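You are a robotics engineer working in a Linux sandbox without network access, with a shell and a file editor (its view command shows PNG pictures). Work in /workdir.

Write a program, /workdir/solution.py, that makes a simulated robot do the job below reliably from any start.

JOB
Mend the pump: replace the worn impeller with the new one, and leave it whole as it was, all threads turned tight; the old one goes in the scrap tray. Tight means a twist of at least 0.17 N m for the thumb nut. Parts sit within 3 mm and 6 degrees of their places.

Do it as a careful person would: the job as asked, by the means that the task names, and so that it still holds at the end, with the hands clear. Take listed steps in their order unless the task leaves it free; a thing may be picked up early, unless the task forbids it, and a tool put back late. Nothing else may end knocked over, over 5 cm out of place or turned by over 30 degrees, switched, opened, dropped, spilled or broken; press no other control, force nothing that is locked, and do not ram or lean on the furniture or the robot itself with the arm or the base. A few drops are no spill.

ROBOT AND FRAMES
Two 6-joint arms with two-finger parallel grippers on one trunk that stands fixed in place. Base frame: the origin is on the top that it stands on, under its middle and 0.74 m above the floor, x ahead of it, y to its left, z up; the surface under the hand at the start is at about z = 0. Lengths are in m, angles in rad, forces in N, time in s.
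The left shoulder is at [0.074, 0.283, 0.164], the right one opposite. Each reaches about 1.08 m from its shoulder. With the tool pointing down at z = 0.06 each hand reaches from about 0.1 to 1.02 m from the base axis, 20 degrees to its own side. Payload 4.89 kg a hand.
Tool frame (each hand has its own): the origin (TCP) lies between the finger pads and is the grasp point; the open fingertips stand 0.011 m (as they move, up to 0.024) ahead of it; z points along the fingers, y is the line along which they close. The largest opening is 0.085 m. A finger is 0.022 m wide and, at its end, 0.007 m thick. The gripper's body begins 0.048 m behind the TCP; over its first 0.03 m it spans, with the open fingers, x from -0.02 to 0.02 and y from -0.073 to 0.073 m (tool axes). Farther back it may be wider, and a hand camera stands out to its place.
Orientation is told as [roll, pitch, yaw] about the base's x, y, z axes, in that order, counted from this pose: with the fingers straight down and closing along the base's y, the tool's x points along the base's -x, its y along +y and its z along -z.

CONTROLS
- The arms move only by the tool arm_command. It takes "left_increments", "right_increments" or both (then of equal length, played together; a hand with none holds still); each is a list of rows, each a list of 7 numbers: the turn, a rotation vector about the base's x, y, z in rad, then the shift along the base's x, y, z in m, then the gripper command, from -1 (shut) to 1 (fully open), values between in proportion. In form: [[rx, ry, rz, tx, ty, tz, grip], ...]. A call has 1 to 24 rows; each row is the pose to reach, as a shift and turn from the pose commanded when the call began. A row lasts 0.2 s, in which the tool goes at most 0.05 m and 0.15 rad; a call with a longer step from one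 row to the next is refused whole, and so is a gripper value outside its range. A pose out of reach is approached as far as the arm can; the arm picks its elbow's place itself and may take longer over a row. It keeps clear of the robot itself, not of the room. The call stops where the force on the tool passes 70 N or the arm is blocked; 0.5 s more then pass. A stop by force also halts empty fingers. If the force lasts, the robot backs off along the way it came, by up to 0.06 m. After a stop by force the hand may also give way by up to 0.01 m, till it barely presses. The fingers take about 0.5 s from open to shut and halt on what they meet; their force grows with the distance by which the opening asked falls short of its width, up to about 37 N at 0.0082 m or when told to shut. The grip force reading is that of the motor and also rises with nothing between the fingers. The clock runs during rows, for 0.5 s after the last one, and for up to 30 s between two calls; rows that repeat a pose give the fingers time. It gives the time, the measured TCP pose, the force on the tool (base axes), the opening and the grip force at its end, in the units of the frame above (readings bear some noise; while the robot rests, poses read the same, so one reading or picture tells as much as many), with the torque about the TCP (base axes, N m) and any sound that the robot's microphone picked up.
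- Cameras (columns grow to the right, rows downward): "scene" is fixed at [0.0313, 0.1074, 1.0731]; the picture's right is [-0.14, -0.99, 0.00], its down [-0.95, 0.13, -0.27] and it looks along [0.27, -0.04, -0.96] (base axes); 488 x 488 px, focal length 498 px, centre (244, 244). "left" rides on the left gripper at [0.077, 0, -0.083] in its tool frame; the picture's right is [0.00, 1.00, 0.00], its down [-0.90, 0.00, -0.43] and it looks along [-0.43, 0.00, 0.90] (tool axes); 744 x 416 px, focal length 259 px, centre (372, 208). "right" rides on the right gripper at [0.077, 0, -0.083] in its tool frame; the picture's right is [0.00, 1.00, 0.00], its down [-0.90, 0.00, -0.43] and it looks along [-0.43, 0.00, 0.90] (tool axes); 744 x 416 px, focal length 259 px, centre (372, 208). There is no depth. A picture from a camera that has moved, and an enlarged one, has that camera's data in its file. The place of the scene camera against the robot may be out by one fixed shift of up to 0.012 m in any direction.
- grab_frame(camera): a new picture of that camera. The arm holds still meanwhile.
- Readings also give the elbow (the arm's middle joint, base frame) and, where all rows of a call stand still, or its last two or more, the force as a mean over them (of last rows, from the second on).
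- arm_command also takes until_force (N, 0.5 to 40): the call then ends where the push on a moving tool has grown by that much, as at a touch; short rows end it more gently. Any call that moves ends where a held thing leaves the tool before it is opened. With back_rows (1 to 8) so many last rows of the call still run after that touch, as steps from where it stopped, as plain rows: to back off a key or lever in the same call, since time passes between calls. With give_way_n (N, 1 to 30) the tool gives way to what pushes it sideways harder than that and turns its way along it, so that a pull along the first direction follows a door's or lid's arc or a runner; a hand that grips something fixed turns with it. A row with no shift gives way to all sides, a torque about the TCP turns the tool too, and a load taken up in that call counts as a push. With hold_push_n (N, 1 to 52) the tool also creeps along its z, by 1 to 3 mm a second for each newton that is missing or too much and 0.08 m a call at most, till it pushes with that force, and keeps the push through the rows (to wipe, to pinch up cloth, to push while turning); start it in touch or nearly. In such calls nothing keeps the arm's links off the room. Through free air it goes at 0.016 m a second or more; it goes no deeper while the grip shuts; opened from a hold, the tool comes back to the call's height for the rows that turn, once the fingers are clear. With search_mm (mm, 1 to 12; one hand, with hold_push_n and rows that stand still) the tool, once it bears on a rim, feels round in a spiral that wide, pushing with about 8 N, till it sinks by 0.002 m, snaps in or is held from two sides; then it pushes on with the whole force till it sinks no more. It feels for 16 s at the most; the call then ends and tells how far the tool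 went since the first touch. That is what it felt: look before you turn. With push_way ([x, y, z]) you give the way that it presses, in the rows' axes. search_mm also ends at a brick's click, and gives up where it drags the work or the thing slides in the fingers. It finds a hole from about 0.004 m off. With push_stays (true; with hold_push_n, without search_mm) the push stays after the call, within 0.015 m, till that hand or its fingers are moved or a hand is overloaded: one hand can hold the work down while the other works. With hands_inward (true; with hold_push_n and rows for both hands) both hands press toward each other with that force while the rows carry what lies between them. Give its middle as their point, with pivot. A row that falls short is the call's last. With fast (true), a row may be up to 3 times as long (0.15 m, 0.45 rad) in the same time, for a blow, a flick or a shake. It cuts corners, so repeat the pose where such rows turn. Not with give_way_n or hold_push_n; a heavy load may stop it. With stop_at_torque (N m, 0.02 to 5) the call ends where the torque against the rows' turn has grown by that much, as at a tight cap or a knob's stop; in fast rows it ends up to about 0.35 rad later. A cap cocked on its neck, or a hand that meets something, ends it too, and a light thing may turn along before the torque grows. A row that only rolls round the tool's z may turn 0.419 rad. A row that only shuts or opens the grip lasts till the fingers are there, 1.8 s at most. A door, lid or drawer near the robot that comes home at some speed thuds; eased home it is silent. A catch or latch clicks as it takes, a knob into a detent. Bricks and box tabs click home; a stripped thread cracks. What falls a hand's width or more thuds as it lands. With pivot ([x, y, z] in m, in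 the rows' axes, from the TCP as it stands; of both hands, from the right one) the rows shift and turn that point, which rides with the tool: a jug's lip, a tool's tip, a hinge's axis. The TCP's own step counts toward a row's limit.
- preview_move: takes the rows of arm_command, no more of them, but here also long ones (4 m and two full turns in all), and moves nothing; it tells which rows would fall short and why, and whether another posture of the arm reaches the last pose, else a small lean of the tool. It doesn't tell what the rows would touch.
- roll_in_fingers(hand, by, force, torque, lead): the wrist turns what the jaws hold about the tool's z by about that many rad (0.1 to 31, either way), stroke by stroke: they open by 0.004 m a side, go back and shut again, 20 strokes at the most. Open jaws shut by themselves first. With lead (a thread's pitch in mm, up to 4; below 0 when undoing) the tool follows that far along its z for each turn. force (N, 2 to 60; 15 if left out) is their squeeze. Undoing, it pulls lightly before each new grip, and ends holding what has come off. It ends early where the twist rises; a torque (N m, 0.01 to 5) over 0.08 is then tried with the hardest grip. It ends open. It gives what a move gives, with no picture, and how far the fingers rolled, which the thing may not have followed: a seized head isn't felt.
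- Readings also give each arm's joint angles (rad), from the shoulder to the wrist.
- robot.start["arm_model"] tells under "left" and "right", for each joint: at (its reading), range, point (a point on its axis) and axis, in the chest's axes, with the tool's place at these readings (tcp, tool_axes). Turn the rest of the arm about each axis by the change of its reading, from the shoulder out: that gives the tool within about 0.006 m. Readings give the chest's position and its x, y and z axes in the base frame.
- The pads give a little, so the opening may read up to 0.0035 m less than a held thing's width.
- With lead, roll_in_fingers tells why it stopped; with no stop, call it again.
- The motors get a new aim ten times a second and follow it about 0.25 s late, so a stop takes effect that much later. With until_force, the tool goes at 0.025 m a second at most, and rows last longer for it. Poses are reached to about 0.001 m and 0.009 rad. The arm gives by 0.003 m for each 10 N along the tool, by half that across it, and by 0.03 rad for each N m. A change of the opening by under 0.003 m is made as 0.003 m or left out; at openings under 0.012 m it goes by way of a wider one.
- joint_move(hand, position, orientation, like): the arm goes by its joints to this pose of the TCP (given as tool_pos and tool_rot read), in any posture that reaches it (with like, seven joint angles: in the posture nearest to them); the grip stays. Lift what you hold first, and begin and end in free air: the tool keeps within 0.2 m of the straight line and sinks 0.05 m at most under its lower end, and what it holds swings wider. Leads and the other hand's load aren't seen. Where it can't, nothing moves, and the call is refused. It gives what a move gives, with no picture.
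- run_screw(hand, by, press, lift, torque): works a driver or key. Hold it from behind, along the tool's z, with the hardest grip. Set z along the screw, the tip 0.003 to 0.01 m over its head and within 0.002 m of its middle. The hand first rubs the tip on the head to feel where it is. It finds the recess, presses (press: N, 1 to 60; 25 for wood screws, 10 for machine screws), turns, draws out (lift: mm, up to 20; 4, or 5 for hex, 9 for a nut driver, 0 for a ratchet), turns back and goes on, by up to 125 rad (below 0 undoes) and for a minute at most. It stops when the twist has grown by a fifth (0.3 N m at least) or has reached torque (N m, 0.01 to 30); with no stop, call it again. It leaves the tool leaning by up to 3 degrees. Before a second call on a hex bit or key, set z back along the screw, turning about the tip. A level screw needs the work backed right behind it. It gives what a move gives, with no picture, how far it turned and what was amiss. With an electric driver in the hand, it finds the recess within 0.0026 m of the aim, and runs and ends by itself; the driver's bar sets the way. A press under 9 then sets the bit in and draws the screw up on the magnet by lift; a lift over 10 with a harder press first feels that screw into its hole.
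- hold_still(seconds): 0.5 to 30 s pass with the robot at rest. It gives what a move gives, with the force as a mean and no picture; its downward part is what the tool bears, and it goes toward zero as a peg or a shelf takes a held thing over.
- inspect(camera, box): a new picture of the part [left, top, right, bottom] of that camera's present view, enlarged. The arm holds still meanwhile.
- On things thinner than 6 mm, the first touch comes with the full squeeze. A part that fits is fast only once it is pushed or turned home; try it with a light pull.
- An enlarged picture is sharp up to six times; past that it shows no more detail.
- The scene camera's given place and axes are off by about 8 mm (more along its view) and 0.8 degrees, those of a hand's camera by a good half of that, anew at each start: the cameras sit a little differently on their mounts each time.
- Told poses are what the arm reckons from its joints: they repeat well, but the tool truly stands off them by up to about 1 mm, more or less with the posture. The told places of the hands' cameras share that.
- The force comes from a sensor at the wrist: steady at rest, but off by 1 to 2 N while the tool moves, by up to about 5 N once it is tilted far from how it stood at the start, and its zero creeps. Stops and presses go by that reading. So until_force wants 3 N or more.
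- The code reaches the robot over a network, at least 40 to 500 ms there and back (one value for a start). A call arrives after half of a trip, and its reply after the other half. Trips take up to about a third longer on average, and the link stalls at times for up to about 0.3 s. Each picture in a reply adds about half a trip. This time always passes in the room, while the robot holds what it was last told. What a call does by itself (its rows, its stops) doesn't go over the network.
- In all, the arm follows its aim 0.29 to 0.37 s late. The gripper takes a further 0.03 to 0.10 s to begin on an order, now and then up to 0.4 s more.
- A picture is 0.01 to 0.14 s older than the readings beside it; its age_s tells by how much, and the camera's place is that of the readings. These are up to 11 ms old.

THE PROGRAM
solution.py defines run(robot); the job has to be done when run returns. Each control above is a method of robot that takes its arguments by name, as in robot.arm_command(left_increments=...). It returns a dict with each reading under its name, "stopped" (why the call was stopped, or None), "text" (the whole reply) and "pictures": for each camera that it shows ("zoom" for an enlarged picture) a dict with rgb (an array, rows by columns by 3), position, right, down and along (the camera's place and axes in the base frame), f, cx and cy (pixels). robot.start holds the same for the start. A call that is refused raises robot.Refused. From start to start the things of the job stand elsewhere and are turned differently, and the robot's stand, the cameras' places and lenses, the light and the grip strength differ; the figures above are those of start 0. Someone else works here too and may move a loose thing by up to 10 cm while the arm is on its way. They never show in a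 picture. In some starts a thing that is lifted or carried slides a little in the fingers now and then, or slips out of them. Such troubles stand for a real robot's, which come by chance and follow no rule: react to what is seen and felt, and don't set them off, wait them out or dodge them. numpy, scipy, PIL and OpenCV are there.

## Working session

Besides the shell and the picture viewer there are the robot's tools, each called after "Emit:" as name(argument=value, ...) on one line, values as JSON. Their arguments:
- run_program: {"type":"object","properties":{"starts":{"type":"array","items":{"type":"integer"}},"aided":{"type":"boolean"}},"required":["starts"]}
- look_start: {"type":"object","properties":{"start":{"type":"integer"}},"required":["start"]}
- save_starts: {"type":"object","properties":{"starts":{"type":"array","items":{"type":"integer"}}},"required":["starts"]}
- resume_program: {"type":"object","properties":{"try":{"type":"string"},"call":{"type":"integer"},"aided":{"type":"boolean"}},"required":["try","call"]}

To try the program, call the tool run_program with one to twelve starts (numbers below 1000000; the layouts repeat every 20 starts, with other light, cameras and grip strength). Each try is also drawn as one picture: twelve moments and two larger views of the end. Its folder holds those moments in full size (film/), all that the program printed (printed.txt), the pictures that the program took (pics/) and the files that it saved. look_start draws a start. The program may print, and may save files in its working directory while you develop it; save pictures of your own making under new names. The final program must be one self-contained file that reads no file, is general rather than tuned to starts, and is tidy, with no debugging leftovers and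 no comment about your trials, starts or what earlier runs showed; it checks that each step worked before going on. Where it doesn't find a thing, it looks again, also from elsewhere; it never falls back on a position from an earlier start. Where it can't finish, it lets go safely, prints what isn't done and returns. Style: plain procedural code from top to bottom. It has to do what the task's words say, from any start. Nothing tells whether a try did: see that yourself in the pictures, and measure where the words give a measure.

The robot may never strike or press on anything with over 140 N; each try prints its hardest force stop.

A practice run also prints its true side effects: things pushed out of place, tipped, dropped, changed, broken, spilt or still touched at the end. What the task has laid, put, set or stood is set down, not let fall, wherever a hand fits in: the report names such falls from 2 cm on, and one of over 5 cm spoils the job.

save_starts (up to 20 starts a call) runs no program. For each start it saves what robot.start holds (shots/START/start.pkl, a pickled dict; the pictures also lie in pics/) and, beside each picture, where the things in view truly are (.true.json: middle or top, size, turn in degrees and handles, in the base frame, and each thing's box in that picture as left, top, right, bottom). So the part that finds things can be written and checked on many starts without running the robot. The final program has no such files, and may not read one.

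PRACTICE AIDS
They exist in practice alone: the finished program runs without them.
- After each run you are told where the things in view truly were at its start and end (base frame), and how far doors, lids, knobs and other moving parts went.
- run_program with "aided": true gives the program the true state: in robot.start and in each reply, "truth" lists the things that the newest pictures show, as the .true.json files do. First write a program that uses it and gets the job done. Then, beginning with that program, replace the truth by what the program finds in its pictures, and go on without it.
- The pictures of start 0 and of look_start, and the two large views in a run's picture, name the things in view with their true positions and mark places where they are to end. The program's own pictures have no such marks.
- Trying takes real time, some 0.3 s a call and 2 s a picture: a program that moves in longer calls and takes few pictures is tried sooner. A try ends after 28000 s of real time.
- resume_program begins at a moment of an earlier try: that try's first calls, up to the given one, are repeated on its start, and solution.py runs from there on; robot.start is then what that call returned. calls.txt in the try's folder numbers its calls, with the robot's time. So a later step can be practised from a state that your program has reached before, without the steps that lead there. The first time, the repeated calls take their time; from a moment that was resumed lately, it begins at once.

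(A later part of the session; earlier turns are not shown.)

```bash
cd /workdir/dev; cat p2_vision.py p3_parts.py
```

```text
# ---------------------------------------------------------------- pictures

MAT_COLOUR = np.array([110.0, 142.0, 127.0])
# Ranges of hue (degrees), saturation and value, after balancing on the mat.
TINTS = {"mat": ((125, 180), (0.12, 0.6), (0.08, 9)), "white": ((0, 360), (-1, 0.13), (0.6, 9)),
         "grey": ((0, 360), (-1, 0.12), (0.42, 9)), "black": ((0, 360), (-1, 0.3), (0, 0.42)),
         "blue": ((195, 222), (0.27, 2), (0.3, 9)), "red": ((342, 368), (0.33, 2), (0.15, 9)),
         "orange": ((8, 33), (0.3, 2), (0.15, 9)), "brass": ((37, 62), (0.3, 2), (0.25, 9)),
         "gold": ((28, 112), (0.25, 2), (0.1, 9)), "olive": ((25, 75), (0.1, 0.55), (0.1, 9))}


def mount_of(camera, picture):
    """Where a camera sits on its hand; for the scene camera, in the room."""
    turn = Rotation.from_matrix(np.array([picture["right"], picture["down"], picture["along"]]).T)
    if camera not in SIDE:
        return np.array(picture["position"]), turn
    back = orientation(camera).inv()
    return back.apply(picture["position"] - position(camera)), back * turn


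def bare_view(camera, picture):
    return SimpleNamespace(camera=camera, poses={hand: pose_of(hand) for hand in SIDE}, focal=picture["f"],
                           middle=np.array([picture["cx"], picture["cy"]]) - 0.5)


def make_view(camera, picture):
    """A picture balanced on the mat's colour, with the poses of the hands."""
    view, image = bare_view(camera, picture), picture["rgb"].astype(np.float32)
    hue, saturation, value = cv2.split(cv2.cvtColor(image * state.gain[camera] / 255, cv2.COLOR_RGB2HSV))
    mat = (hue > 115) & (hue < 182) & (saturation > 0.12) & (value > 0.15)
    if mat.mean() > 0.1:
        state.gain[camera] = (MAT_COLOUR / np.median(image[mat], axis=0)).astype(np.float32)
    view.hsv = cv2.cvtColor(cv2.GaussianBlur(image * state.gain[camera], (0, 0), 0.6) / 255, cv2.COLOR_RGB2HSV)
    return view


def photo(camera):
    return make_view(camera, state.robot.grab_frame(camera=camera)["pictures"][camera])


def close_up(hand, point, half):
    """An enlarged picture of what lies within half of a point."""
    lens = state.robot.start["pictures"][hand]
    pixels = project(bare_view(hand, lens), sheet(point, point[2], half, half).reshape(-1, 3))
    size = np.array(lens["rgb"].shape[1::-1])
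    low = np.clip(pixels.min(axis=0), 0, size - 70)
    box = np.r_[low, np.clip(pixels.max(axis=0), low + 70, size)].astype(int).tolist()
    return make_view(hand, state.robot.inspect(camera=hand, box=box)["pictures"]["zoom"])


def camera_pose(view, mount=None):
    offset, turn = mount or state.mount[view.camera]
    if view.camera not in SIDE:
        return offset, turn
    point, yaw, lean = view.poses[view.camera]
    return point + attitude(yaw, lean).apply(offset), attitude(yaw, lean) * turn


def project(view, points, mount=None):
    place, turn = camera_pose(view, mount)
    local = (points - place) @ turn.as_matrix()
    return view.middle + view.focal * local[..., :2] / np.maximum(local[..., 2:], 1e-3)


def layer(view, name):
    """A picture's brightness ("light", as a logarithm), or where it shows one of the tints."""
    if name == "light":
        return np.log(view.hsv[..., 2] + 0.05)
    low, high = np.array(TINTS[name]).T
    inside = np.all((view.hsv - low) % 360 < high - low, axis=2).astype(np.float32)
    return inside * (1 - layer(view, "mat")) if name == "black" else inside


def sample(view, values, points, outside=None):
    """The values of a layer at a sheet of points in the room."""
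    outside = float(values.mean()) if outside is None else outside
    return cv2.remap(values, project(view, points).astype(np.float32), None, cv2.INTER_LINEAR, borderValue=outside)


def sheet(centre, z, half, cell):
    """A level square of points; its first index runs along x, its second along y."""
    steps = np.arange(-round(half / cell), round(half / cell) + 1) * cell
    x, y = np.meshgrid(centre[0] + steps, centre[1] + steps, indexing="ij")
    return np.dstack([x, y, np.full_like(x, z)])


def ring_mean(values, inner, outer, cell):
    """For each cell, the mean of the values between two radii round it."""
    steps = np.arange(-int(outer / cell) - 1, int(outer / cell) + 2)
    radius = np.hypot(*np.meshgrid(steps, steps))
    ring = np.clip(outer / cell - radius + 0.5, 0, 1) - (np.clip(inner / cell - radius + 0.5, 0, 1) if inner else 0)
    return cv2.filter2D(values, -1, (ring / ring.sum()).astype(np.float32))


def peak(scores):
    return np.unravel_index(np.argmax(scores), scores.shape)


def outline(view, corners, shrink=1):
    """The pixels that a convex body covers."""
    mask = np.zeros(np.array(view.hsv.shape[:2]) // shrink, np.uint8)
    pixels = np.clip((project(view, corners) + 0.5) / shrink - 0.5, -2000, 2000)
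    return cv2.fillConvexPoly(mask, cv2.convexHull((pixels * 16).astype(np.int32)), 1, shift=4)


# ---------------------------------------------------------------- the table

TABLE_CELL = 0.005
FINGER = np.array([(x, y, z) for x in (-0.02, 0.02)
                   for y, z in ((0.04, 0.014), (0.06, 0.014), (0.08, -0.045), (0.025, -0.06))])
# The leaflet is a tent card; its corners as (towards the reader, along the fold, up).
TENT = np.array([(u, v, z) for u, z in ((0.0965, 0.0), (-0.06, 0.265), (-0.0965, 0.0)) for v in (-0.21, 0.21)])


def table_sheet(z):
    return sheet((0.3, 0.0), z, 0.9, TABLE_CELL)


def hidden_by_robot(view):
    """The pixels that show the arms or the open fingers."""
    mask = np.zeros(view.hsv.shape[:2], np.uint8)
    place, turn = camera_pose(view)
    for hand, pose in view.poses.items():
        for side in (1, -1) if hand == view.camera else ():
            mask |= outline(view, pose[0] + attitude(*pose[1:]).apply(FINGER * [1, side, 1]))
        for ball in arm_balls(hand, pose)[:24 if hand == view.camera else None]:
            if (ball[:3] - place) @ turn.apply(UP) > 0.1:
                mask |= outline(view, ball[:3] + 1.15 * ball[3] * np.vstack([np.eye(3), -np.eye(3)]))
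    return mask > 0


def seen_share(views, colour, z):
    """For each table cell, the share of the views that show that colour at that height over it."""
    shares = [sample(view, np.where(view.hidden, np.float32("nan"), layer(view, colour)), table_sheet(z), np.nan)
              for view in views]
    return (np.nansum(shares, axis=0) / (np.isfinite(shares).sum(axis=0) + 0.5)).astype(np.float32)


def find_mat(views):
    """The table cells within the mat's border, but for those under the robot's feet."""
    labels, _ = ndimage.label(ndimage.binary_opening(seen_share(views, "mat", 0.0) > 0.3, iterations=3))
    mat = ((labels > 0) & (np.bincount(labels.ravel())[labels] * TABLE_CELL ** 2 > 0.04)).astype(np.uint8)
    if not mat.any():
        raise Trouble("the mat was not found")
    feet = cdist(table_sheet(0.0)[..., :2].reshape(-1, 2), [*map(arm_base, SIDE), (-0.02, 0.0)]) < [0.08, 0.08, 0.05]
    return (cv2.fillConvexPoly(mat, cv2.convexHull(cv2.findNonZero(mat)), 1) > 0) & ~feet.any(axis=1).reshape(mat.shape)


def find_leaflet(views):
    """Fit the tent card's outline to the white paper in all views; give its corners."""
    papers = [(1.5 * layer(view, "white") - 1.5 * layer(view, "mat") - 0.5) * ~view.hidden for view in views]
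    small = [cv2.resize(paper, np.array(paper.shape[::-1]) // 4, interpolation=cv2.INTER_AREA) for paper in papers]

    def corners(guess):
        return Rotation.from_rotvec(UP * guess[2]).apply(TENT) + at(guess, 0.0)

    def misfit(guess):
        return -sum(float((outline(view, corners(guess), 4) * paper).sum()) for view, paper in zip(views, small))

    level = table_sheet(0.1)
    votes = sum(sample(view, paper, level, 0.0) for view, paper in zip(views, papers))
    middle = level[peak(np.where(state.mat, ndimage.gaussian_filter(votes, 0.05 / TABLE_CELL), -np.inf))]
    guesses = [at(xy, yaw) for xy in sheet(middle, 0.0, 0.12, 0.06).reshape(-1, 3) for yaw in np.arange(16) * np.pi / 8]
    fits = [minimise(misfit, guess, [0.03, 0.03, 0.2]) for guess in sorted(guesses, key=misfit)[:6]]
    return corners(min(fits, key=misfit))


def minimise(cost, guess, steps):
    simplex = guess + np.vstack([np.zeros(len(steps)), np.diag(steps)])
    options = {"initial_simplex": simplex, "xatol": min(steps) / 30, "fatol": np.inf}
    return optimize.minimize(cost, guess, method="Nelder-Mead", options=options).x


def patch_scores(views, colour, z, radius):
    """For each table cell, how well the views agree on a lone patch of that colour at that height over it."""
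    votes = seen_share(views, colour, z)
    scores = ring_mean(votes, 0, radius, TABLE_CELL) - 2 * ring_mean(votes, 1.6 * radius, 2.4 * radius, TABLE_CELL)
    return scores * ndimage.binary_erosion(state.mat, iterations=4)


def find_patch(views, colour, z, radius):
    scores = patch_scores(views, colour, z, radius)
    return table_sheet(z)[peak(scores)][:2] if scores.max() > 0.15 else None


def hide_leaflet(views):
    for view in views:
        view.hidden = hidden_by_robot(view) | (outline(view, state.leaflet) > 0)


def read_table(views):
    """Find the leaflet and the bare mat; give where the pump, the tray and the new impeller are."""
    for view in views:
        view.hidden = hidden_by_robot(view)
    state.mat = find_mat(views)
    state.leaflet = find_leaflet(views)
    state.bare = state.mat & ndimage.binary_closing(seen_share(views, "mat", 0.0) > 0.5)
    pump = find_patch(views, "blue", 0.188, 0.05)
    hide_leaflet(views)
    return pump, find_patch(views, "red", 0.01, 0.06), find_patch(views, "orange", 0.018, 0.02)
# ---------------------------------------------------------------- parts seen from close by

# A pattern is the least score that counts and its rings: (layer, inner radius, outer radius, weight).
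STRAINER_RIM = (0.4, [("blue", 0.044, 0.048, 0.25), ("blue", 0.044, 0.052, 0.25), ("blue", 0.044, 0.056, 0.25),
                      ("blue", 0.044, 0.06, 0.25), ("blue", 0.06, 0.075, -1)])
FLANGE = (0.4, [("grey", 0.046, 0.053, 1), ("grey", 0.056, 0.061, -1)])
GASKET = (0.15, [("light", 0.0254, 0.0262, -1), ("light", 0.0244, 0.0251, 0.5), ("light", 0.0266, 0.0273, 0.5)])
POST = (0.05, [("light", 0.0052, 0.0066, 1), ("light", 0.0074, 0.0088, -1)])
STUD = (0.25, [("light", 0, 0.0015, 0.6), ("light", 0, 0.0025, 0.4), ("light", 0.0033, 0.006, -1)])
NUT_FACE = (1.0, [("brass", 0.004, 0.0105, 1), ("brass", 0.016, 0.022, -1),
                  ("light", 0.0032, 0.006, 0.5), ("light", 0, 0.0026, -0.5)])
COVER_PLATE = (0.45, [("black", 0, 0.027, 1), ("black", 0.047, 0.056, -1)])
IMPELLER_DISC = (0.5, [("orange", 0, 0.022, 1), ("orange", 0.027, 0.035, -1)])
WORN_DISC = (0.4, [("olive", 0, 0.022, 1), ("olive", 0.027, 0.035, -1)])
HUB_FACE = (0.25, [("light", 0.003, 0.0055, 0.7), ("light", 0, 0.0023, -0.7), ("mat", 0, 0.012, -1)])
TRAY = (0.5, [("red", 0, 0.075, 1)])
IN_TRAY = (1.1, [("olive", 0, 0.018, 1), ("red", 0.027, 0.04, 1)])
BARE_MAT = (0.93, [("mat", 0, 0.055, 1)])

# Heights on the pump, and how far the studs stand from its axis.
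SPOUT_Z, FLANGE_Z, GASKET_Z, COVER_Z, STUD_Z, NUT_TOP, RIM_Z = 0.099, 0.129, 0.150, 0.152, 0.166, 0.180, 0.185
STUD_RADIUS = 0.036


def locate(view, pattern, guess, reach, others=()):
    """The middle of a round thing that lies at the height of guess and within reach of it, or None."""
    least, rings = pattern
    layers = {name: layer(view, name) for name, *_ in rings}
    coarse = max(0.0004, reach / 130)
    for cell, half in ((coarse, reach), (0.0002, 2 * coarse)):
        points = sheet(guess, guess[2], half, cell)
        scores = np.zeros(points.shape[:2])
        for name, inner, outer, weight in rings:
            edge = int(outer / cell) + 2
            values = sample(view, layers[name], sheet(guess, guess[2], (len(points) // 2 + edge) * cell, cell))
            scores += weight * ring_mean(values, inner, outer, cell)[edge:-edge, edge:-edge]
        if guess[2] < 0.1 and reach > 0.05:
            scores -= 9 * sample(view, outline(view, state.leaflet).astype(np.float32), points, 1.0)
        for other in others:
            scores -= 9 * (np.linalg.norm(points[..., :2] - other, axis=2) < 0.025)
        guess = points[peak(scores)]
    note("locate", pattern, scores.max(), guess) #DEV
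    return guess if scores.max() > least else None


# Each reader takes a view and a guess; it gives a thing's middle and the heading of its axis, or None.

def round_reader(pattern, reach):
    def read(view, guess):
        middle = locate(view, pattern, guess, reach)
        return None if middle is None else (middle, 0.0)
    return read


def read_strainer(view, guess):
    """The strainer's top, and the heading of one of its 24 spokes."""
    middle = locate(view, STRAINER_RIM, guess, 0.02)
    if middle is None:
        return None
    angles = np.linspace(0, 2 * np.pi, 720, endpoint=False)
    points = middle + np.linspace(0.036, 0.042, 6)[:, None, None] * np.c_[heading(angles).T, 0 * angles]
    return middle, np.angle(sample(view, layer(view, "blue"), points).mean(axis=0) @ np.exp(24j * angles)) / 24


def read_nuts(view, guess):
    """The point midway between the two nuts on the pump."""
    first = locate(view, NUT_FACE, guess, STUD_RADIUS + 0.012)
    second = None if first is None else locate(view, NUT_FACE, 2 * guess - first, 0.025, [first[:2]])
    if second is None or abs(distance(first, second) - 2 * STUD_RADIUS) > 0.009:
        return None
    return (first + second) / 2, bearing(first - second)


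def read_chamber(view, guess):
    """The gasket of the open pump, and the posts under the studs, which are found by their glittering threads."""
    middle = locate(view, GASKET, guess, 0.008)
    if middle is None:
        return None
    light = layer(view, "light")
    glitter = np.abs(light - cv2.GaussianBlur(light, (0, 0), view.focal / 250))
    angles = np.linspace(0, 2 * np.pi, 1440, endpoint=False)
    points = np.linspace(0.004, 0.014, 20)[:, None, None] * UP + middle + STUD_RADIUS * np.c_[heading(angles).T, 0 * angles]
    scores = ndimage.gaussian_filter1d(sample(view, glitter, points).mean(axis=0), 12, mode="wrap")
    arm = STUD_RADIUS * at(heading(angles[np.argmax(scores[:720] * scores[720:])]), 0.0)
    first, second = locate(view, POST, middle + arm, 0.004), locate(view, POST, middle - arm, 0.004)
    if first is None or second is None or distance((first + second) / 2, middle) > 0.002:
        return None
    return middle, bearing(first - second)


def cover_edge(grown):
    """Points round the cover's plate, whose outline is stretched over three circles."""
    angles = np.linspace(0, 2 * np.pi, 180, endpoint=False)
    support = np.maximum(0.028, STUD_RADIUS * np.abs(np.cos(angles)) + 0.009) + grown
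    radii = (support / np.maximum(np.cos(angles[:, None] - angles), 1e-6)).min(axis=1)
    return radii * np.exp(1j * angles)


def read_cover(view, guess):
    """The cover's plate, from the step to black round its edge."""
    cell, half = 0.0003, 0.066
    black = cv2.GaussianBlur(sample(view, layer(view, "black"), sheet(guess, guess[2], half, cell)), (0, 0), 3)
    edges = np.array([cover_edge(-0.001), cover_edge(0.001)])

    def misfit(fit):
        points = (edges * np.exp(1j * fit[2]) + complex(fit[0] + half, fit[1] + half)) / cell
        inside, outside = ndimage.map_coordinates(black, [points.real, points.imag], order=1, mode="nearest")
        return (outside - inside).mean()

    guesses = [at(xy, yaw) for xy in sheet((0, 0), 0.0, 0.014, 0.002).reshape(-1, 3) for yaw in np.arange(30) * np.pi / 30]
    fit = minimise(misfit, min(guesses, key=misfit), [0.001, 0.001, 0.03])
    note("cover", -misfit(fit), guess + at(fit, 0.0), np.degrees(fit[2])) #DEV
    return (guess + at(fit, 0.0), fit[2]) if misfit(fit) < -0.25 else None


def locate_spout(views, centre):
    """The heading of the pale stub that sticks out of the pump's side, or None."""
    angles = np.linspace(-np.pi, np.pi, 720, endpoint=False)
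    radii = np.linspace(0.060, 0.065, 6)[:, None]
    points = np.dstack([centre[0] + radii * np.cos(angles), centre[1] + radii * np.sin(angles),
                        np.full((len(radii), len(angles)), SPOUT_Z)])
    total, weight = 0.0, 0.3
    for view in views:
        pale = sample(view, layer(view, "grey"), points).mean(axis=0)
        stub = ndimage.uniform_filter1d(pale, 29, mode="wrap")
        stub -= np.maximum(np.roll(stub, 29), np.roll(stub, -29)) / 2 + (np.roll(stub, 29) + np.roll(stub, -29)) / 4
        in_sight = np.clip(((camera_pose(view)[0][:2] - centre[:2]) @ heading(angles) - 0.01) / 0.03, 0, 1)
        total, weight = total + stub * in_sight, weight + in_sight
    scores = ndimage.gaussian_filter1d(total / weight, 3, mode="wrap")
    note("spout", scores.max(), np.degrees(angles[np.argmax(scores)])) #DEV
    return angles[np.argmax(scores)] if scores.max() > 0.3 else None


def crossing(views, points):
    """Where the lines of sight from the views through these points meet; upright lines keep the points' height."""
    matrix, target = 0.02 * np.diag(UP), 0.02 * UP * points[0]
    for view, point in zip(views, points):
        ray = point - camera_pose(view)[0]
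        across = np.eye(3) - np.outer(ray, ray) / (ray @ ray)
        matrix, target = matrix + across, target + across @ point
    return np.linalg.solve(matrix, target)


def fit_mount(hand, sightings, marks):
    """Correct a hand camera's mount so that all sightings (view, index of the mark, pixel) agree."""
    offset, turn = state.mount[hand]

    def mount(x):
        return offset + x[:3], turn * Rotation.from_rotvec(x[3:6])

    def moved(x):
        return [mark + at(by, 0.0) for mark, by in zip(marks, x[6:].reshape(-1, 2))]

    def errors(x):
        misses = [(project(view, moved(x)[k], mount(x)) - pixel) * 250 / view.focal for view, k, pixel in sightings]
        return np.concatenate([*misses, x[:3] * 40, x[3:6] * 10])

    fit = optimize.least_squares(errors, np.zeros(6 + 2 * len(marks)), loss="soft_l1", f_scale=0.3, x_scale=0.01)
    state.mount[hand] = mount(fit.x)
    note("mount", hand, len(sightings), np.median(np.abs(fit.fun[:-6])), np.abs(fit.fun[:-6]).max(), fit.x[:6] * 1000) #DEV
    return moved(fit.x)
```

```bash
cd /workdir/dev; cat p3b_lying.py p4_handling.py
```

```text
# ---------------------------------------------------------------- parts that lie any way up
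# A shape is a list of convex pieces, each given by points round it; z counts from the part's foot.

def turned(*profile):
    angles = np.linspace(0, 2 * np.pi, 20, endpoint=False)
    return np.vstack([np.c_[radius * heading(angles).T, np.full(len(angles), z)] for radius, z in profile])


NUT_SHAPE = [turned((0.0064, 0), (0.0064, 0.002)), turned((0.0048, 0), (0.0048, 0.012)),
             turned((0.0048, 0.012), (0.0114, 0.0155), (0.0114, 0.026))]
STRAINER_SHAPE = [turned((0.052, 0), (0.052, 0.0545)), turned((0.0148, 0.054), (0.0148, 0.072))]
IMPELLER_SHAPE = [turned((0.022, 0), (0.022, 0.002), (0.02, 0.0065), (0.008, 0.014)), turned((0.007, 0), (0.007, 0.024))]
COVER_SHAPE = [np.array([(edge.real, edge.imag, z) for edge in cover_edge(0.0)[::3] for z in (0, 0.003)]),
               turned((0.014, 0), (0.014, 0.018))]
PUMP_SHAPE = turned((0.058, 0), (0.058, 0.135), (0.045, 0.18))


def silhouette(view, part, foot, turn):
    return np.bitwise_or.reduce([outline(view, foot + turn.apply(piece), 3) for piece in part.shape])


def tint_evidence(view, part, guess):
    """For each pixel of a reduced picture, 1 where it shows a part's tint, -1 where not and 0 where it is hidden."""
    width = int(0.06 * part.size * view.focal / np.linalg.norm(camera_pose(view)[0] - guess)) * 2 + 1
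    tint = cv2.morphologyEx(layer(view, part.tint), cv2.MORPH_CLOSE, np.ones((width, width)))
    hidden = hidden_by_robot(view)
    if guess[2] < 0.1:
        hidden |= outline(view, at(state.pump.xy, 0.0) + PUMP_SHAPE) > 0
    return cv2.resize((2 * tint - 1) * ~hidden, np.array(tint.shape[::-1]) // 3, interpolation=cv2.INTER_AREA)


def fit_shape(views, part, guess):
    """How a part lies whose middle is near guess, by its outlines in several views: (foot, rotation), or None.

    Where the outlines leave it open which end is up, the way that was tried in vain is avoided."""
    evidence = [tint_evidence(view, part, guess) for view in views]
    points = np.vstack(part.shape)
    areas = [silhouette(view, part, guess - part.half * UP, Rotation.identity()).sum() + 1.0 for view in views]

    def placed(fit):
        turn = Rotation.from_rotvec([fit[3], fit[4], 0.0]) * Rotation.from_rotvec(UP * fit[5])
        return guess + fit[:3] - part.half * turn.apply(UP), turn

    def misfit(fit):
        foot, turn = placed(fit)
        lowest, axis = foot[2] + turn.apply(points)[:, 2].min(), turn.apply(UP)
        match = np.mean([(silhouette(view, part, foot, turn) * seen).sum() / area for view, seen, area in zip(views, evidence, areas)])
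        unlikely = 30 * max(-lowest, 0) + 5 * np.clip(lowest, 0, 0.025) if guess[2] < 0.1 else -0.04 * axis[2]
        return unlikely + 0.1 * axis @ part.doubt + 10 * max(np.linalg.norm(fit[:3]) - part.size, 0) - match

    steps = np.r_[np.full(3, part.size / 5), 0.3, 0.3, 0.3]
    yaws = np.arange(6 if part.name == "cover" else 1) * np.pi / 6
    attitudes = [np.r_[tilt * heading(k * np.pi / 4), yaw] for yaw in yaws for tilt in np.arange(5) * np.pi / 4
                 for k in range(8 if tilt else 1)]
    best = np.zeros(6)
    for _ in range(3):
        starts = sorted((np.r_[best[:3], turn] for turn in attitudes), key=misfit)
        upper, lower = [[start for start in starts if (np.hypot(*start[3:5]) < 1.6) == side][:2] for side in (True, False)]
        best = min((minimise(misfit, minimise(misfit, start, steps), steps / 3) for start in [best, *upper, *lower]), key=misfit)
    foot, turn = placed(best)
    inside = [silhouette(view, part, foot, turn) for view in views]
    beside = [cv2.dilate(mask, np.ones((3, 3)), iterations=int(mask.sum() ** 0.5 / 6) + 1) - mask for mask in inside]
    match = [np.mean([(mask * seen).sum() / (mask.sum() + 1.0) for mask, seen in zip(masks, evidence)]) for masks in (inside, beside)]
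    note("shape", part.name, match, foot, turn.apply(UP)) #DEV
    sunk = distance(foot, state.pump.xy) < 0.03 and guess[2] + best[2] < min(part.seat, GASKET_Z) + part.half - 0.008
    return (foot, turn) if match[0] - match[1] > 1.1 and not sunk else None


def likeliest_place(views, part, ruled_out):
    """Where, on the table or on the pump, the views best agree on a part's tint; None where they don't."""
    places = []
    for floor in (0.002, GASKET_Z):
        cells = table_sheet(floor + part.half)
        from_pump = np.linalg.norm(cells[..., :2] - state.pump.xy, axis=2)
        scores = patch_scores(views, part.tint, floor + part.half, 0.55 * part.size)
        scores *= from_pump < 0.035 + part.size if floor == GASKET_Z else from_pump > 0.04 + part.size / 2
        for other in ruled_out:
            scores *= np.linalg.norm(cells - other, axis=2) > 0.8 * part.size
        places.append((scores.max(), cells[peak(scores)]))
    score, place = max(places, key=lambda place: place[0])
    note("likely", part.name, score, place) #DEV
    return place if score > 0.08 else None
# ---------------------------------------------------------------- looking for things

STATIONS = [(hand, np.array([x, y * SIDE[hand]])) for x, y in ((0.42, 0.2), (0.62, 0.1), (0.25, 0.2)) for hand in SIDE]


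def hands_by_reach(xy):
    return sorted(SIDE, key=lambda hand: abs(distance(xy, arm_base(hand)) - 0.5))


def look_round(hand, spot, z):
    """Wide pictures to three sides from above a spot."""
    rest(OTHER[hand])
    rise(hand, z)
    views = []
    for turn in (-2.1, 0.0, 2.1):
        pose = upright(spot, z, neutral_yaw(hand, spot) + turn)
        if can_go(hand, pose):
            move(hand, pose)
            views.append(photo(hand))
    return views


def survey():
    """Look over the table, from more places if need be, till the pump, the tray and the new impeller are found."""
    for hand in SIDE:
        rise(hand, 0.5)
    for hand in sorted(SIDE, key=lambda hand: -position(hand)[1] * SIDE[hand]):
        rest(hand)
    views = []
    for pair in range(0, len(STATIONS), 2):
        for hand, spot in STATIONS[pair:pair + 2]:
            views += look_round(hand, spot, 0.52)
        rest(hand)
        views.append(photo("scene"))
        places = read_table(views)
        if all(place is not None for place in places):
            return places
    raise Trouble("the pump, the tray or the new impeller was not found")


def stand_off(hand):
    """How far the hand keeps beside what it looks at, to see past its load."""
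    return 0.09 if state.load[hand] else 0.0


def find(hand, guess, yaw, pattern, size, others=(), z=TRAVEL_Z):
    """Look from above for a thing that may have been moved, from other sides too; give its xy, or None."""
    rest(OTHER[hand])
    for turn in (0.0, 2.1, -2.1, 1.05, -1.05):
        look = nearest_yaw(hand, guess, yaw + turn)
        pose = upright(guess[:2] + stand_off(hand) * heading(look), TRAVEL_Z if turn else z, look)
        if can_reach(hand, pose):
            travel(hand, pose)
            rise(hand, pose[0][2])
            for reach in (0.02, 0.13):
                middle = locate(close_up(hand, guess, size + reach), pattern, guess, reach, others)
                if middle is not None and np.abs(middle - guess).max() < reach - 0.002:
                    return middle[:2]
    return None


def is_free(hand, pose):
    """Whether the hand can swing from where it is to a pose without coming near anything."""
    return min(room(hand, way) for way in arc(hand, pose_of(hand), pose, 10)) > 0.005 and can_go(hand, pose)


def pinpoint(hand, guess, z, yaw, read, size):
    """Look at a thing from opposite sides; give where the lines of sight cross and its heading, or None."""
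    views, sightings = [], []
    for count, eighths in enumerate((0, 4, 2, 6, 1, 5, 3, 7)):
        look = nearest_yaw(hand, guess, yaw + eighths * np.pi / 4)
        pose = upright(guess[:2] + 0.8 * stand_off(hand) * heading(look), z, look)
        if is_free(hand, pose):
            move(hand, pose)
            view = close_up(hand, guess, size + 0.01)
            sighting = read(view, guess)
            if sighting is not None:
                views.append(view)
                sightings.append(sighting)
        if count % 2 and len(views) >= 2:
            points, axes = zip(*sightings)
            note("pinpoint", crossing(views, points), np.degrees(axes)) #DEV
            return crossing(views, points), np.angle(np.exp(2j * np.array(axes)).sum()) / 2
    return None


def find_pump(hand, yaw):
    pattern, z = (STRAINER_RIM, RIM_Z) if state.strainer.place == "pump" else (FLANGE, FLANGE_Z)
    for _ in range(4):
        before = state.pump.xy
        found = find(hand, at(before, z), yaw, pattern, 0.075)
        if found is None:
            break
        state.pump.xy = found
        if distance(before, found) < 0.02:
            return
    raise Trouble("the pump was not found")


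def measure_pump(hand, read, level, yaw):
    """Measure the pump's middle and heading exactly, by what lies on it at that level."""
    load = state.load[hand]
    for attempt in range(3):
        if load and not attempt:
            rest(OTHER[hand])
            travel(hand, upright(state.pump.xy + 0.8 * stand_off(hand) * heading(yaw), 0.0, yaw))
        else:
            find_pump(hand, yaw)
        found = pinpoint(hand, at(state.pump.xy, level), CARRY_Z + (load.hold if load else 0.025), yaw, read, 0.052)
        if found is not None and abs(found[0][2] - level) < 0.003:
            state.pump.xy = found[0][:2]
            state.pump.heading += wrap(found[1] - state.pump.heading, np.pi)
            note("pump", state.pump.xy, np.degrees(state.pump.heading)) #DEV
            return
    raise Trouble("the pump could not be measured")


def stud(side):
    return state.pump.xy + side * STUD_RADIUS * heading(state.pump.heading)


def views_from(hand, stations, half):
    """Pictures of the pump's top from stations given as (twist, step ahead, step aside, height)."""
    views = []
    for turn, ahead, aside, z in stations:
        yaw = neutral_yaw(hand, state.pump.xy) + turn
        pose = upright(state.pump.xy + ahead * heading(yaw) + aside * heading(yaw + np.pi / 2), z, yaw)
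        if is_free(hand, pose):
            move(hand, pose)
            views.append(close_up(hand, at(state.pump.xy, NUT_TOP), half))
    return views


def inspect_pump(hand):
    """Measure the closed pump from all round: its middle, and its heading by the spout."""
    jaws(hand, OPEN)
    for start in (-2.36, -2.7, -2.0):
        find_pump(hand, neutral_yaw(hand, state.pump.xy) + start)
        guess = at(state.pump.xy, RIM_Z)
        views = views_from(hand, [(start + k * np.pi / 2, 0, 0, 0.26) for k in range(4)], 0.11)
        points = [locate(view, STRAINER_RIM, guess, 0.025) for view in views]
        if len(points) == 4 and all(point is not None for point in points):
            middle, = fit_mount(hand, [(view, 0, project(view, point)) for view, point in zip(views, points)], [guess])
            spout = locate_spout(views, middle)
            if spout is not None:
                state.pump.xy, state.pump.heading = middle[:2], spout - np.pi / 2
                note("pump", state.pump.xy, np.degrees(state.pump.heading)) #DEV
                return
    raise Trouble("the pump's spout was not found")


def calibrate(hand):
    """Correct a hand's camera on the two nuts, whose height is known."""
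    stations = np.array([(-2.4, 0, 0, 0.29), (-1.2, -0.04, 0.03, 0.29), (0, 0, -0.04, 0.29), (1.2, 0.04, 0, 0.29),
                         (2.4, 0, 0.03, 0.29), (2.4, 0, 0, 0.22), (1.2, 0.02, 0.03, 0.22), (0, 0, 0, 0.22),
                         (-1.2, 0, -0.02, 0.22), (-2.4, 0.02, 0, 0.22)])
    jaws(hand, OPEN)
    for turn in (0.0, 0.3, -0.3):
        find_pump(hand, neutral_yaw(hand, state.pump.xy) + stations[0, 0])
        marks, sightings = [at(stud(side), NUT_TOP) for side in (1, -1)], []
        for view in views_from(hand, stations + [turn, 0, 0, 0], 0.075):
            points = [locate(view, NUT_FACE, mark, 0.018) for mark in marks]
            sightings += [(view, k, project(view, point)) for k, point in enumerate(points) if point is not None]
        if len(sightings) >= 10:
            first, second = fit_mount(hand, sightings, marks)
            if abs(distance(first, second) - 2 * STUD_RADIUS) < 0.0015:
                state.pump.xy, state.pump.heading = (first + second)[:2] / 2, bearing(first - second)
                note("pump", state.pump.xy, np.degrees(state.pump.heading), distance(first, second)) #DEV
                return
    raise Trouble("the nuts were not found")


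def examine(part, guess):
    """Look at a place from four sides; give how the part lies there, or None."""
    for hand, height in product(hands_by_reach(guess), (0.09, 0.16, 0.25)):
        z = max(guess[2] + height, 0.24 if distance(guess, state.pump.xy) < 0.22 else 0.0)
        yaws = neutral_yaw(hand, guess) + np.linspace(-2.36, 2.36, 4)
        poses = [upright(guess[:2] - (0.01 + 0.55 * (z - guess[2])) * heading(yaw), z, yaw) for yaw in yaws]
        poses = [pose for pose in poses if room(hand, pose) > 0.01]
        if len(poses) < 3:
            continue
        rest(OTHER[hand])
        jaws(hand, OPEN)
        rise(hand)
        views = []
        for pose in poses:
            if not (views and is_free(hand, pose)):
                if not can_reach(hand, pose):
                    continue
                travel(hand, pose)
            move(hand, pose)
            views.append(close_up(hand, guess, part.size + 0.025))
        if len(views) >= 2:
            return fit_shape(views, part, guess)
    return None


def search(part):
    """Look for a part from above where it was last, then from elsewhere; give how it lies."""
    ruled_out = [at(other.xy, other.foot + other.half) for other in state.parts
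                 if other.tint == part.tint and other is not part]
    views = []
    for hand, spot in [(hands_by_reach(part.xy)[0], part.xy)] + STATIONS:
        jaws(hand, OPEN)
        views += look_round(hand, spot, 0.45)
        hide_leaflet(views)
        for _ in range(2 if len(views) > 1 else 0):
            guess = likeliest_place(views, part, ruled_out)
            if guess is None:
                break
            lie = examine(part, guess)
            if lie is not None:
                return lie
            ruled_out.append(guess)
    raise Trouble("the %s was not found" % part.name)


# ---------------------------------------------------------------- taking and putting

def grasp(part, foot, turn, by_handle, yaw, cocked):
    """The TCP and rotation of a tool on a part's handle or underside, turned by yaw and cocked about its jaws' line."""
    aside, level = (0.0, part.hold - FINGER_LENGTH) if by_handle else part.underside[:2]
    frame = turn * Rotation.from_rotvec(UP * yaw)
    tool = frame * Rotation.from_rotvec([0.0, np.pi * by_handle + cocked, 0.0])
    past = 0.007 * abs(np.sin(cocked))
    level += (1 if by_handle else -1) * (0.011 * abs(np.sin(cocked)) + past * np.cos(cocked))
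    return foot + frame.apply([0.0, aside, level]) + (past - FINGER_LENGTH) * tool.apply(UP), tool


def standing_pose(hand, part, foot, yaw):
    """The pose in which a hand stands its load upright."""
    return as_pose(hand, *grasp(part, foot, Rotation.identity(), True, yaw, part.cocked))


def holds(hand, width):
    return abs(reading(hand, "opening") - width) < 0.003


def grip(hand, width, pose):
    """Come in along the tool's axis and shut the jaws; tell whether they hold something of that width."""
    jaws(hand, width + 0.013)
    settle(hand, drawn_back(pose, 0.03))
    if feel_to(hand, pose[0]) > 0.003:
        return False
    settle(hand, pose)
    jaws(hand, 0.0)
    note("grip", position(hand), reading(hand, "opening")) #DEV
    return holds(hand, width)


def load_with(hand, part):
    state.load[hand], part.place, part.gripped = part, "hand", reading(hand, "opening")


def lift(hand, part, cocked=0.0, square=True):
    """Draw a gripped part up gently; tell whether it came."""
    load_with(hand, part)
    part.in_hand, part.cocked, part.square = part.heading - tool_yaw(hand), cocked, square
    return feel_to(hand, position(hand) + 0.025 * UP, 10) < 0.004


def let_go(hand, place="astray"):
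    """Open the jaws a little and draw back; a load is left in that place."""
    part, state.load[hand] = state.load[hand], None
    if part:
        part.place, part.heading = place, tool_yaw(hand) + part.in_hand
        part.xy = drawn_back(pose_of(hand), -FINGER_LENGTH)[0][:2]
    if state.grip[hand] == -1:
        jaws(hand, reading(hand, "opening") + 0.013)
    shift(hand, -0.045 * orientation(hand).apply(UP))


def choose_grip(point, yaw, period, hands=SIDE):
    """A hand, and a yaw a whole number of periods from the given one, for coming down onto a point; or None."""
    for margin, hand in product((0.025, 0.005), [hand for hand in hands_by_reach(point) if hand in hands]):
        neutral = neutral_yaw(hand, point)
        turns = wrap(yaw + np.arange(0, 2 * np.pi - 0.01, period) - neutral)
        for turn in sorted(turns[np.abs(turns) <= TWIST_LIMIT], key=lambda turn: abs(abs(turn) - np.pi / 2)):
            pose = upright(point, point[2], neutral + turn)
            if room(hand, pose) > margin:
                rest(OTHER[hand])
                if can_reach(hand, pose):
                    return hand, pose[1]
    return None


def pick_up(part):
    """Take a part from where it was put aside; give the hand that holds it, or None."""
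    others = [other.xy for other in state.parts if other.place == "aside" and other is not part]
    choice = choose_grip(at(part.xy, part.hold), part.heading, part.period)
    if choice is not None:
        hand, yaw = choice
        jaws(hand, OPEN)
        before = part.xy
        found = find(hand, at(before, min(part.face, part.size)), yaw, part.pattern, part.size, others)
        near = found is not None and distance(before, found) < 0.02
        sighting = pinpoint(hand, at(found, part.face), part.hold + 0.045, yaw, part.read, part.size) if near else None
        if sighting is not None and abs(sighting[0][2] - part.face) < 0.003:
            if part.symmetry:
                turned_by = wrap(sighting[1] - part.heading, part.symmetry)
                part.heading, yaw = part.heading + turned_by, nearest_yaw(hand, before, yaw + turned_by)
            if grip(hand, part.width, upright(sighting[0], part.hold, yaw)) and lift(hand, part):
                return hand
            let_go(hand)
    part.place = "astray"
    return None


def free_spots(hand, part):
    """Places on the bare mat where a part can stand and be taken again, the best first."""
    spots = table_sheet(0.0)[::4, ::4, :2].reshape(-1, 2)
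    from_pump, reach, from_other_arm, from_post = cdist([state.pump.xy, arm_base(hand), arm_base(OTHER[hand]), (0, 0)], spots)
    spare = [ndimage.distance_transform_edt(state.bare)[::4, ::4].ravel() * TABLE_CELL - 0.058,
             from_pump - 0.17, reach - 0.27, 0.8 - reach, from_other_arm - 0.27, from_post - 0.16]
    for other in [other for other in state.parts if other.place == "aside"] + [state.tray]:
        spare.append(np.linalg.norm(spots - other.xy, axis=1) - (0.17 if "strainer" in (part.name, other.name) else 0.09))
    spare = np.min(spare, axis=0)
    cost = from_pump + 0.5 * np.abs(reach - 0.45) - 6 * np.minimum(spare, 0.035)
    return spots[spare > 0][np.argsort(cost[spare > 0])]


def set_down(hand, pose, place):
    """Lower the load till it touches what lies under it at about that pose, and let it go."""
    travel(hand, pose)
    move(hand, raised(pose, pose[0][2] + 0.024))
    if feel_to(hand, pose[0] - 0.012 * UP) < 0.002:
        raise Trouble("the %s met no ground" % state.load[hand].name)
    note("down", state.load[hand].name, position(hand)) #DEV
    let_go(hand, place)


def put_aside(hand):
    part, refused = state.load[hand], []
    rest(OTHER[hand])
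    for xy in free_spots(hand, part):
        if len(refused) > 8:
            break
        if any(distance(xy, other) < 0.08 for other in refused):
            continue
        yaw = nearest_yaw(hand, xy, tool_yaw(hand), np.pi)
        pose = standing_pose(hand, part, at(xy, 0.0), yaw)
        poses = [upright(xy, part.hold, neutral_yaw(hand, xy) + turn) for turn in np.linspace(-2.4, 2.4, 7)]
        if min(room(hand, way) for way in [pose, drawn_back(pose, 0.045), *poses]) < 0.03:
            continue
        look = upright(xy + stand_off(hand) * heading(yaw), TRAVEL_Z, yaw)
        if can_reach(hand, pose) and can_reach(hand, look):
            travel(hand, look)
            if locate(photo(hand), BARE_MAT, at(xy, 0.0), 0.002) is not None:
                part.foot = 0.0
                return set_down(hand, pose, "aside")
        refused.append(xy)
    raise Trouble("there is no room for the %s" % part.name)


# ---------------------------------------------------------------- parts that have gone astray

def plan_grips(part, foot, turn):
    """Ways to take a part as it lies, as (hand, pose, by the handle, cocked); the plainest and roomiest first."""
    lowest = (foot + turn.apply(np.vstack(part.shape)))[:, 2].min()
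    plans = []
    for by_handle, yaw, cocked in product((True, False), np.arange(0, 6.28, part.period), np.radians([0, 20, -20, 40, 65, 90, -90])):
        point, tool = grasp(part, foot, turn, by_handle, yaw, cocked)
        wide = 0.013 + (part.width if by_handle else part.underside[2]) / 2
        fingertips = point + tool.apply(list(product((-0.011, 0.011), (-wide, wide), [FINGER_LENGTH - 0.002])))
        leaning = np.arccos(np.clip(-tool.apply(UP)[2], -1, 1))
        if leaning > 0.65 or fingertips[:, 2].min() < lowest + 0.002 or abs(cocked) > 0.8 and part.underside[0] and not by_handle:
            continue
        passes = 0 if by_handle and abs(cocked) < 0.8 else 1 + by_handle
        for hand in SIDE:
            pose = as_pose(hand, point, tool)
            space = min(room(hand, way) for way in [pose, *way_in(pose)])
            cost = passes + 0.6 * abs(cocked) + 0.3 * (cocked < 0) + 0.3 * leaning - 20 * min(space, 0.03)
            if space > 0:
                plans.append((cost + abs(distance(point, arm_base(hand)) - 0.5) + state.luck.uniform(0, 0.2 * part.misses),
                              hand, pose, by_handle, cocked))
    return [plan[1:] for plan in sorted(plans, key=lambda plan: plan[0])]


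def meetings(giver, part, by_handle, cocked):
    """Poses (giver's, taker's) in which both hands lean alike and hold a part by its two ends."""
    held = grasp(part, STILL, Rotation.identity(), by_handle, 0.0, cocked)[1]
    spots = ((0.5, 0.0, 0.3), (0.5, 0.0, 0.42), (0.6, 0.0, 0.48))
    for spot, side, yaw in product(spots, SIDE[giver] * np.radians([120, 60, 90]), (np.pi, 0.0)):
        tool = attitude(side + np.pi * (cocked >= 0), np.cross(UP, at(heading(side), 0.0)) * (np.pi - abs(cocked)) / 2)
        yield (as_pose(giver, *grasp(part, np.array(spot), tool * held.inv(), by_handle, 0.0, cocked)),
               as_pose(OTHER[giver], *grasp(part, np.array(spot), tool * held.inv(), not by_handle, yaw, 0.0)))


def pass_over(giver, part, by_handle, cocked):
    """Let the other hand take a part by its free end."""
    taker = OTHER[giver]
    rest(taker)
    rise(giver)
    for offer, pose in meetings(giver, part, by_handle, cocked):
        if min(room(giver, offer), room(taker, pose)) < 0.03 or not is_free(giver, offer):
            continue
        move(giver, offer)
        if not (is_free(taker, drawn_back(pose, 0.1)) and can_go(taker, drawn_back(pose, 0.1), pose)):
            continue
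        move(taker, drawn_back(pose, 0.1))
        if grip(taker, part.underside[2] if by_handle else part.width, pose):
            state.load[giver] = None
            load_with(taker, part)
            let_go(giver)
            move(giver, drawn_back(offer, 0.1))
            return rest(giver)
        let_go(taker)
        rest(taker)
        break
    raise Trouble("the %s could not be passed to the other hand" % part.name)


def gather(part):
    """Find a part wherever and however it lies and get its handle into a hand; give that hand, or None."""
    foot, turn = search(part)
    axis, middle = turn.apply(UP), foot + part.half * turn.apply(UP)
    part.xy, part.heading = middle[:2], yaw_and_lean(turn * FINGERS_DOWN)[0]
    if part.name != "nut" and axis[2] > 0.9 and np.linalg.norm(middle - at(state.pump.xy, part.seat + part.half)) < 0.007:
        part.place = "pump"
        return None
    if abs(axis[2]) > 0.988:
        axis = np.sign(axis[2]) * UP
    across = np.cross(axis, turn.apply([1.0, 0.0, 0.0]) if part.name == "cover" or abs(axis[2]) == 1 else -UP)
    across /= np.linalg.norm(across)
    turn = Rotation.from_matrix(np.c_[np.cross(across, axis), across, axis])
    for hand, pose, by_handle, cocked in plan_grips(part, middle - part.half * axis, turn)[:80]:
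        rest(OTHER[hand])
        if not can_reach(hand, pose):
            continue
        note("gather", part.name, hand, pose, by_handle, cocked) #DEV
        width = part.width if by_handle else part.underside[2]
        jaws(hand, width + 0.013)
        travel(hand, way_in(pose)[0])
        move(hand, way_in(pose)[1])
        passed = not by_handle or abs(cocked) > 0.8
        if not (grip(hand, width, pose) and lift(hand, part, 0.0 if passed else cocked, axis[2] == 1 and cocked == 0)):
            let_go(hand)
            break
        part.misses, part.doubt = 0, STILL
        while not by_handle or abs(cocked) > 0.8:
            pass_over(hand, part, by_handle, cocked)
            hand, by_handle, cocked = OTHER[hand], not by_handle, 0.0
        return hand
    part.misses, part.doubt = part.misses + 1, axis
    return None


def take(part):
    """Get a part's handle into a hand, wherever the part is; give that hand."""
    for _ in range(7):
        hand = {"pump": part.take_off, "aside": pick_up}.get(part.place, gather)(part)
        if hand:
            return hand
    raise Trouble("the %s could not be taken" % part.name)
```

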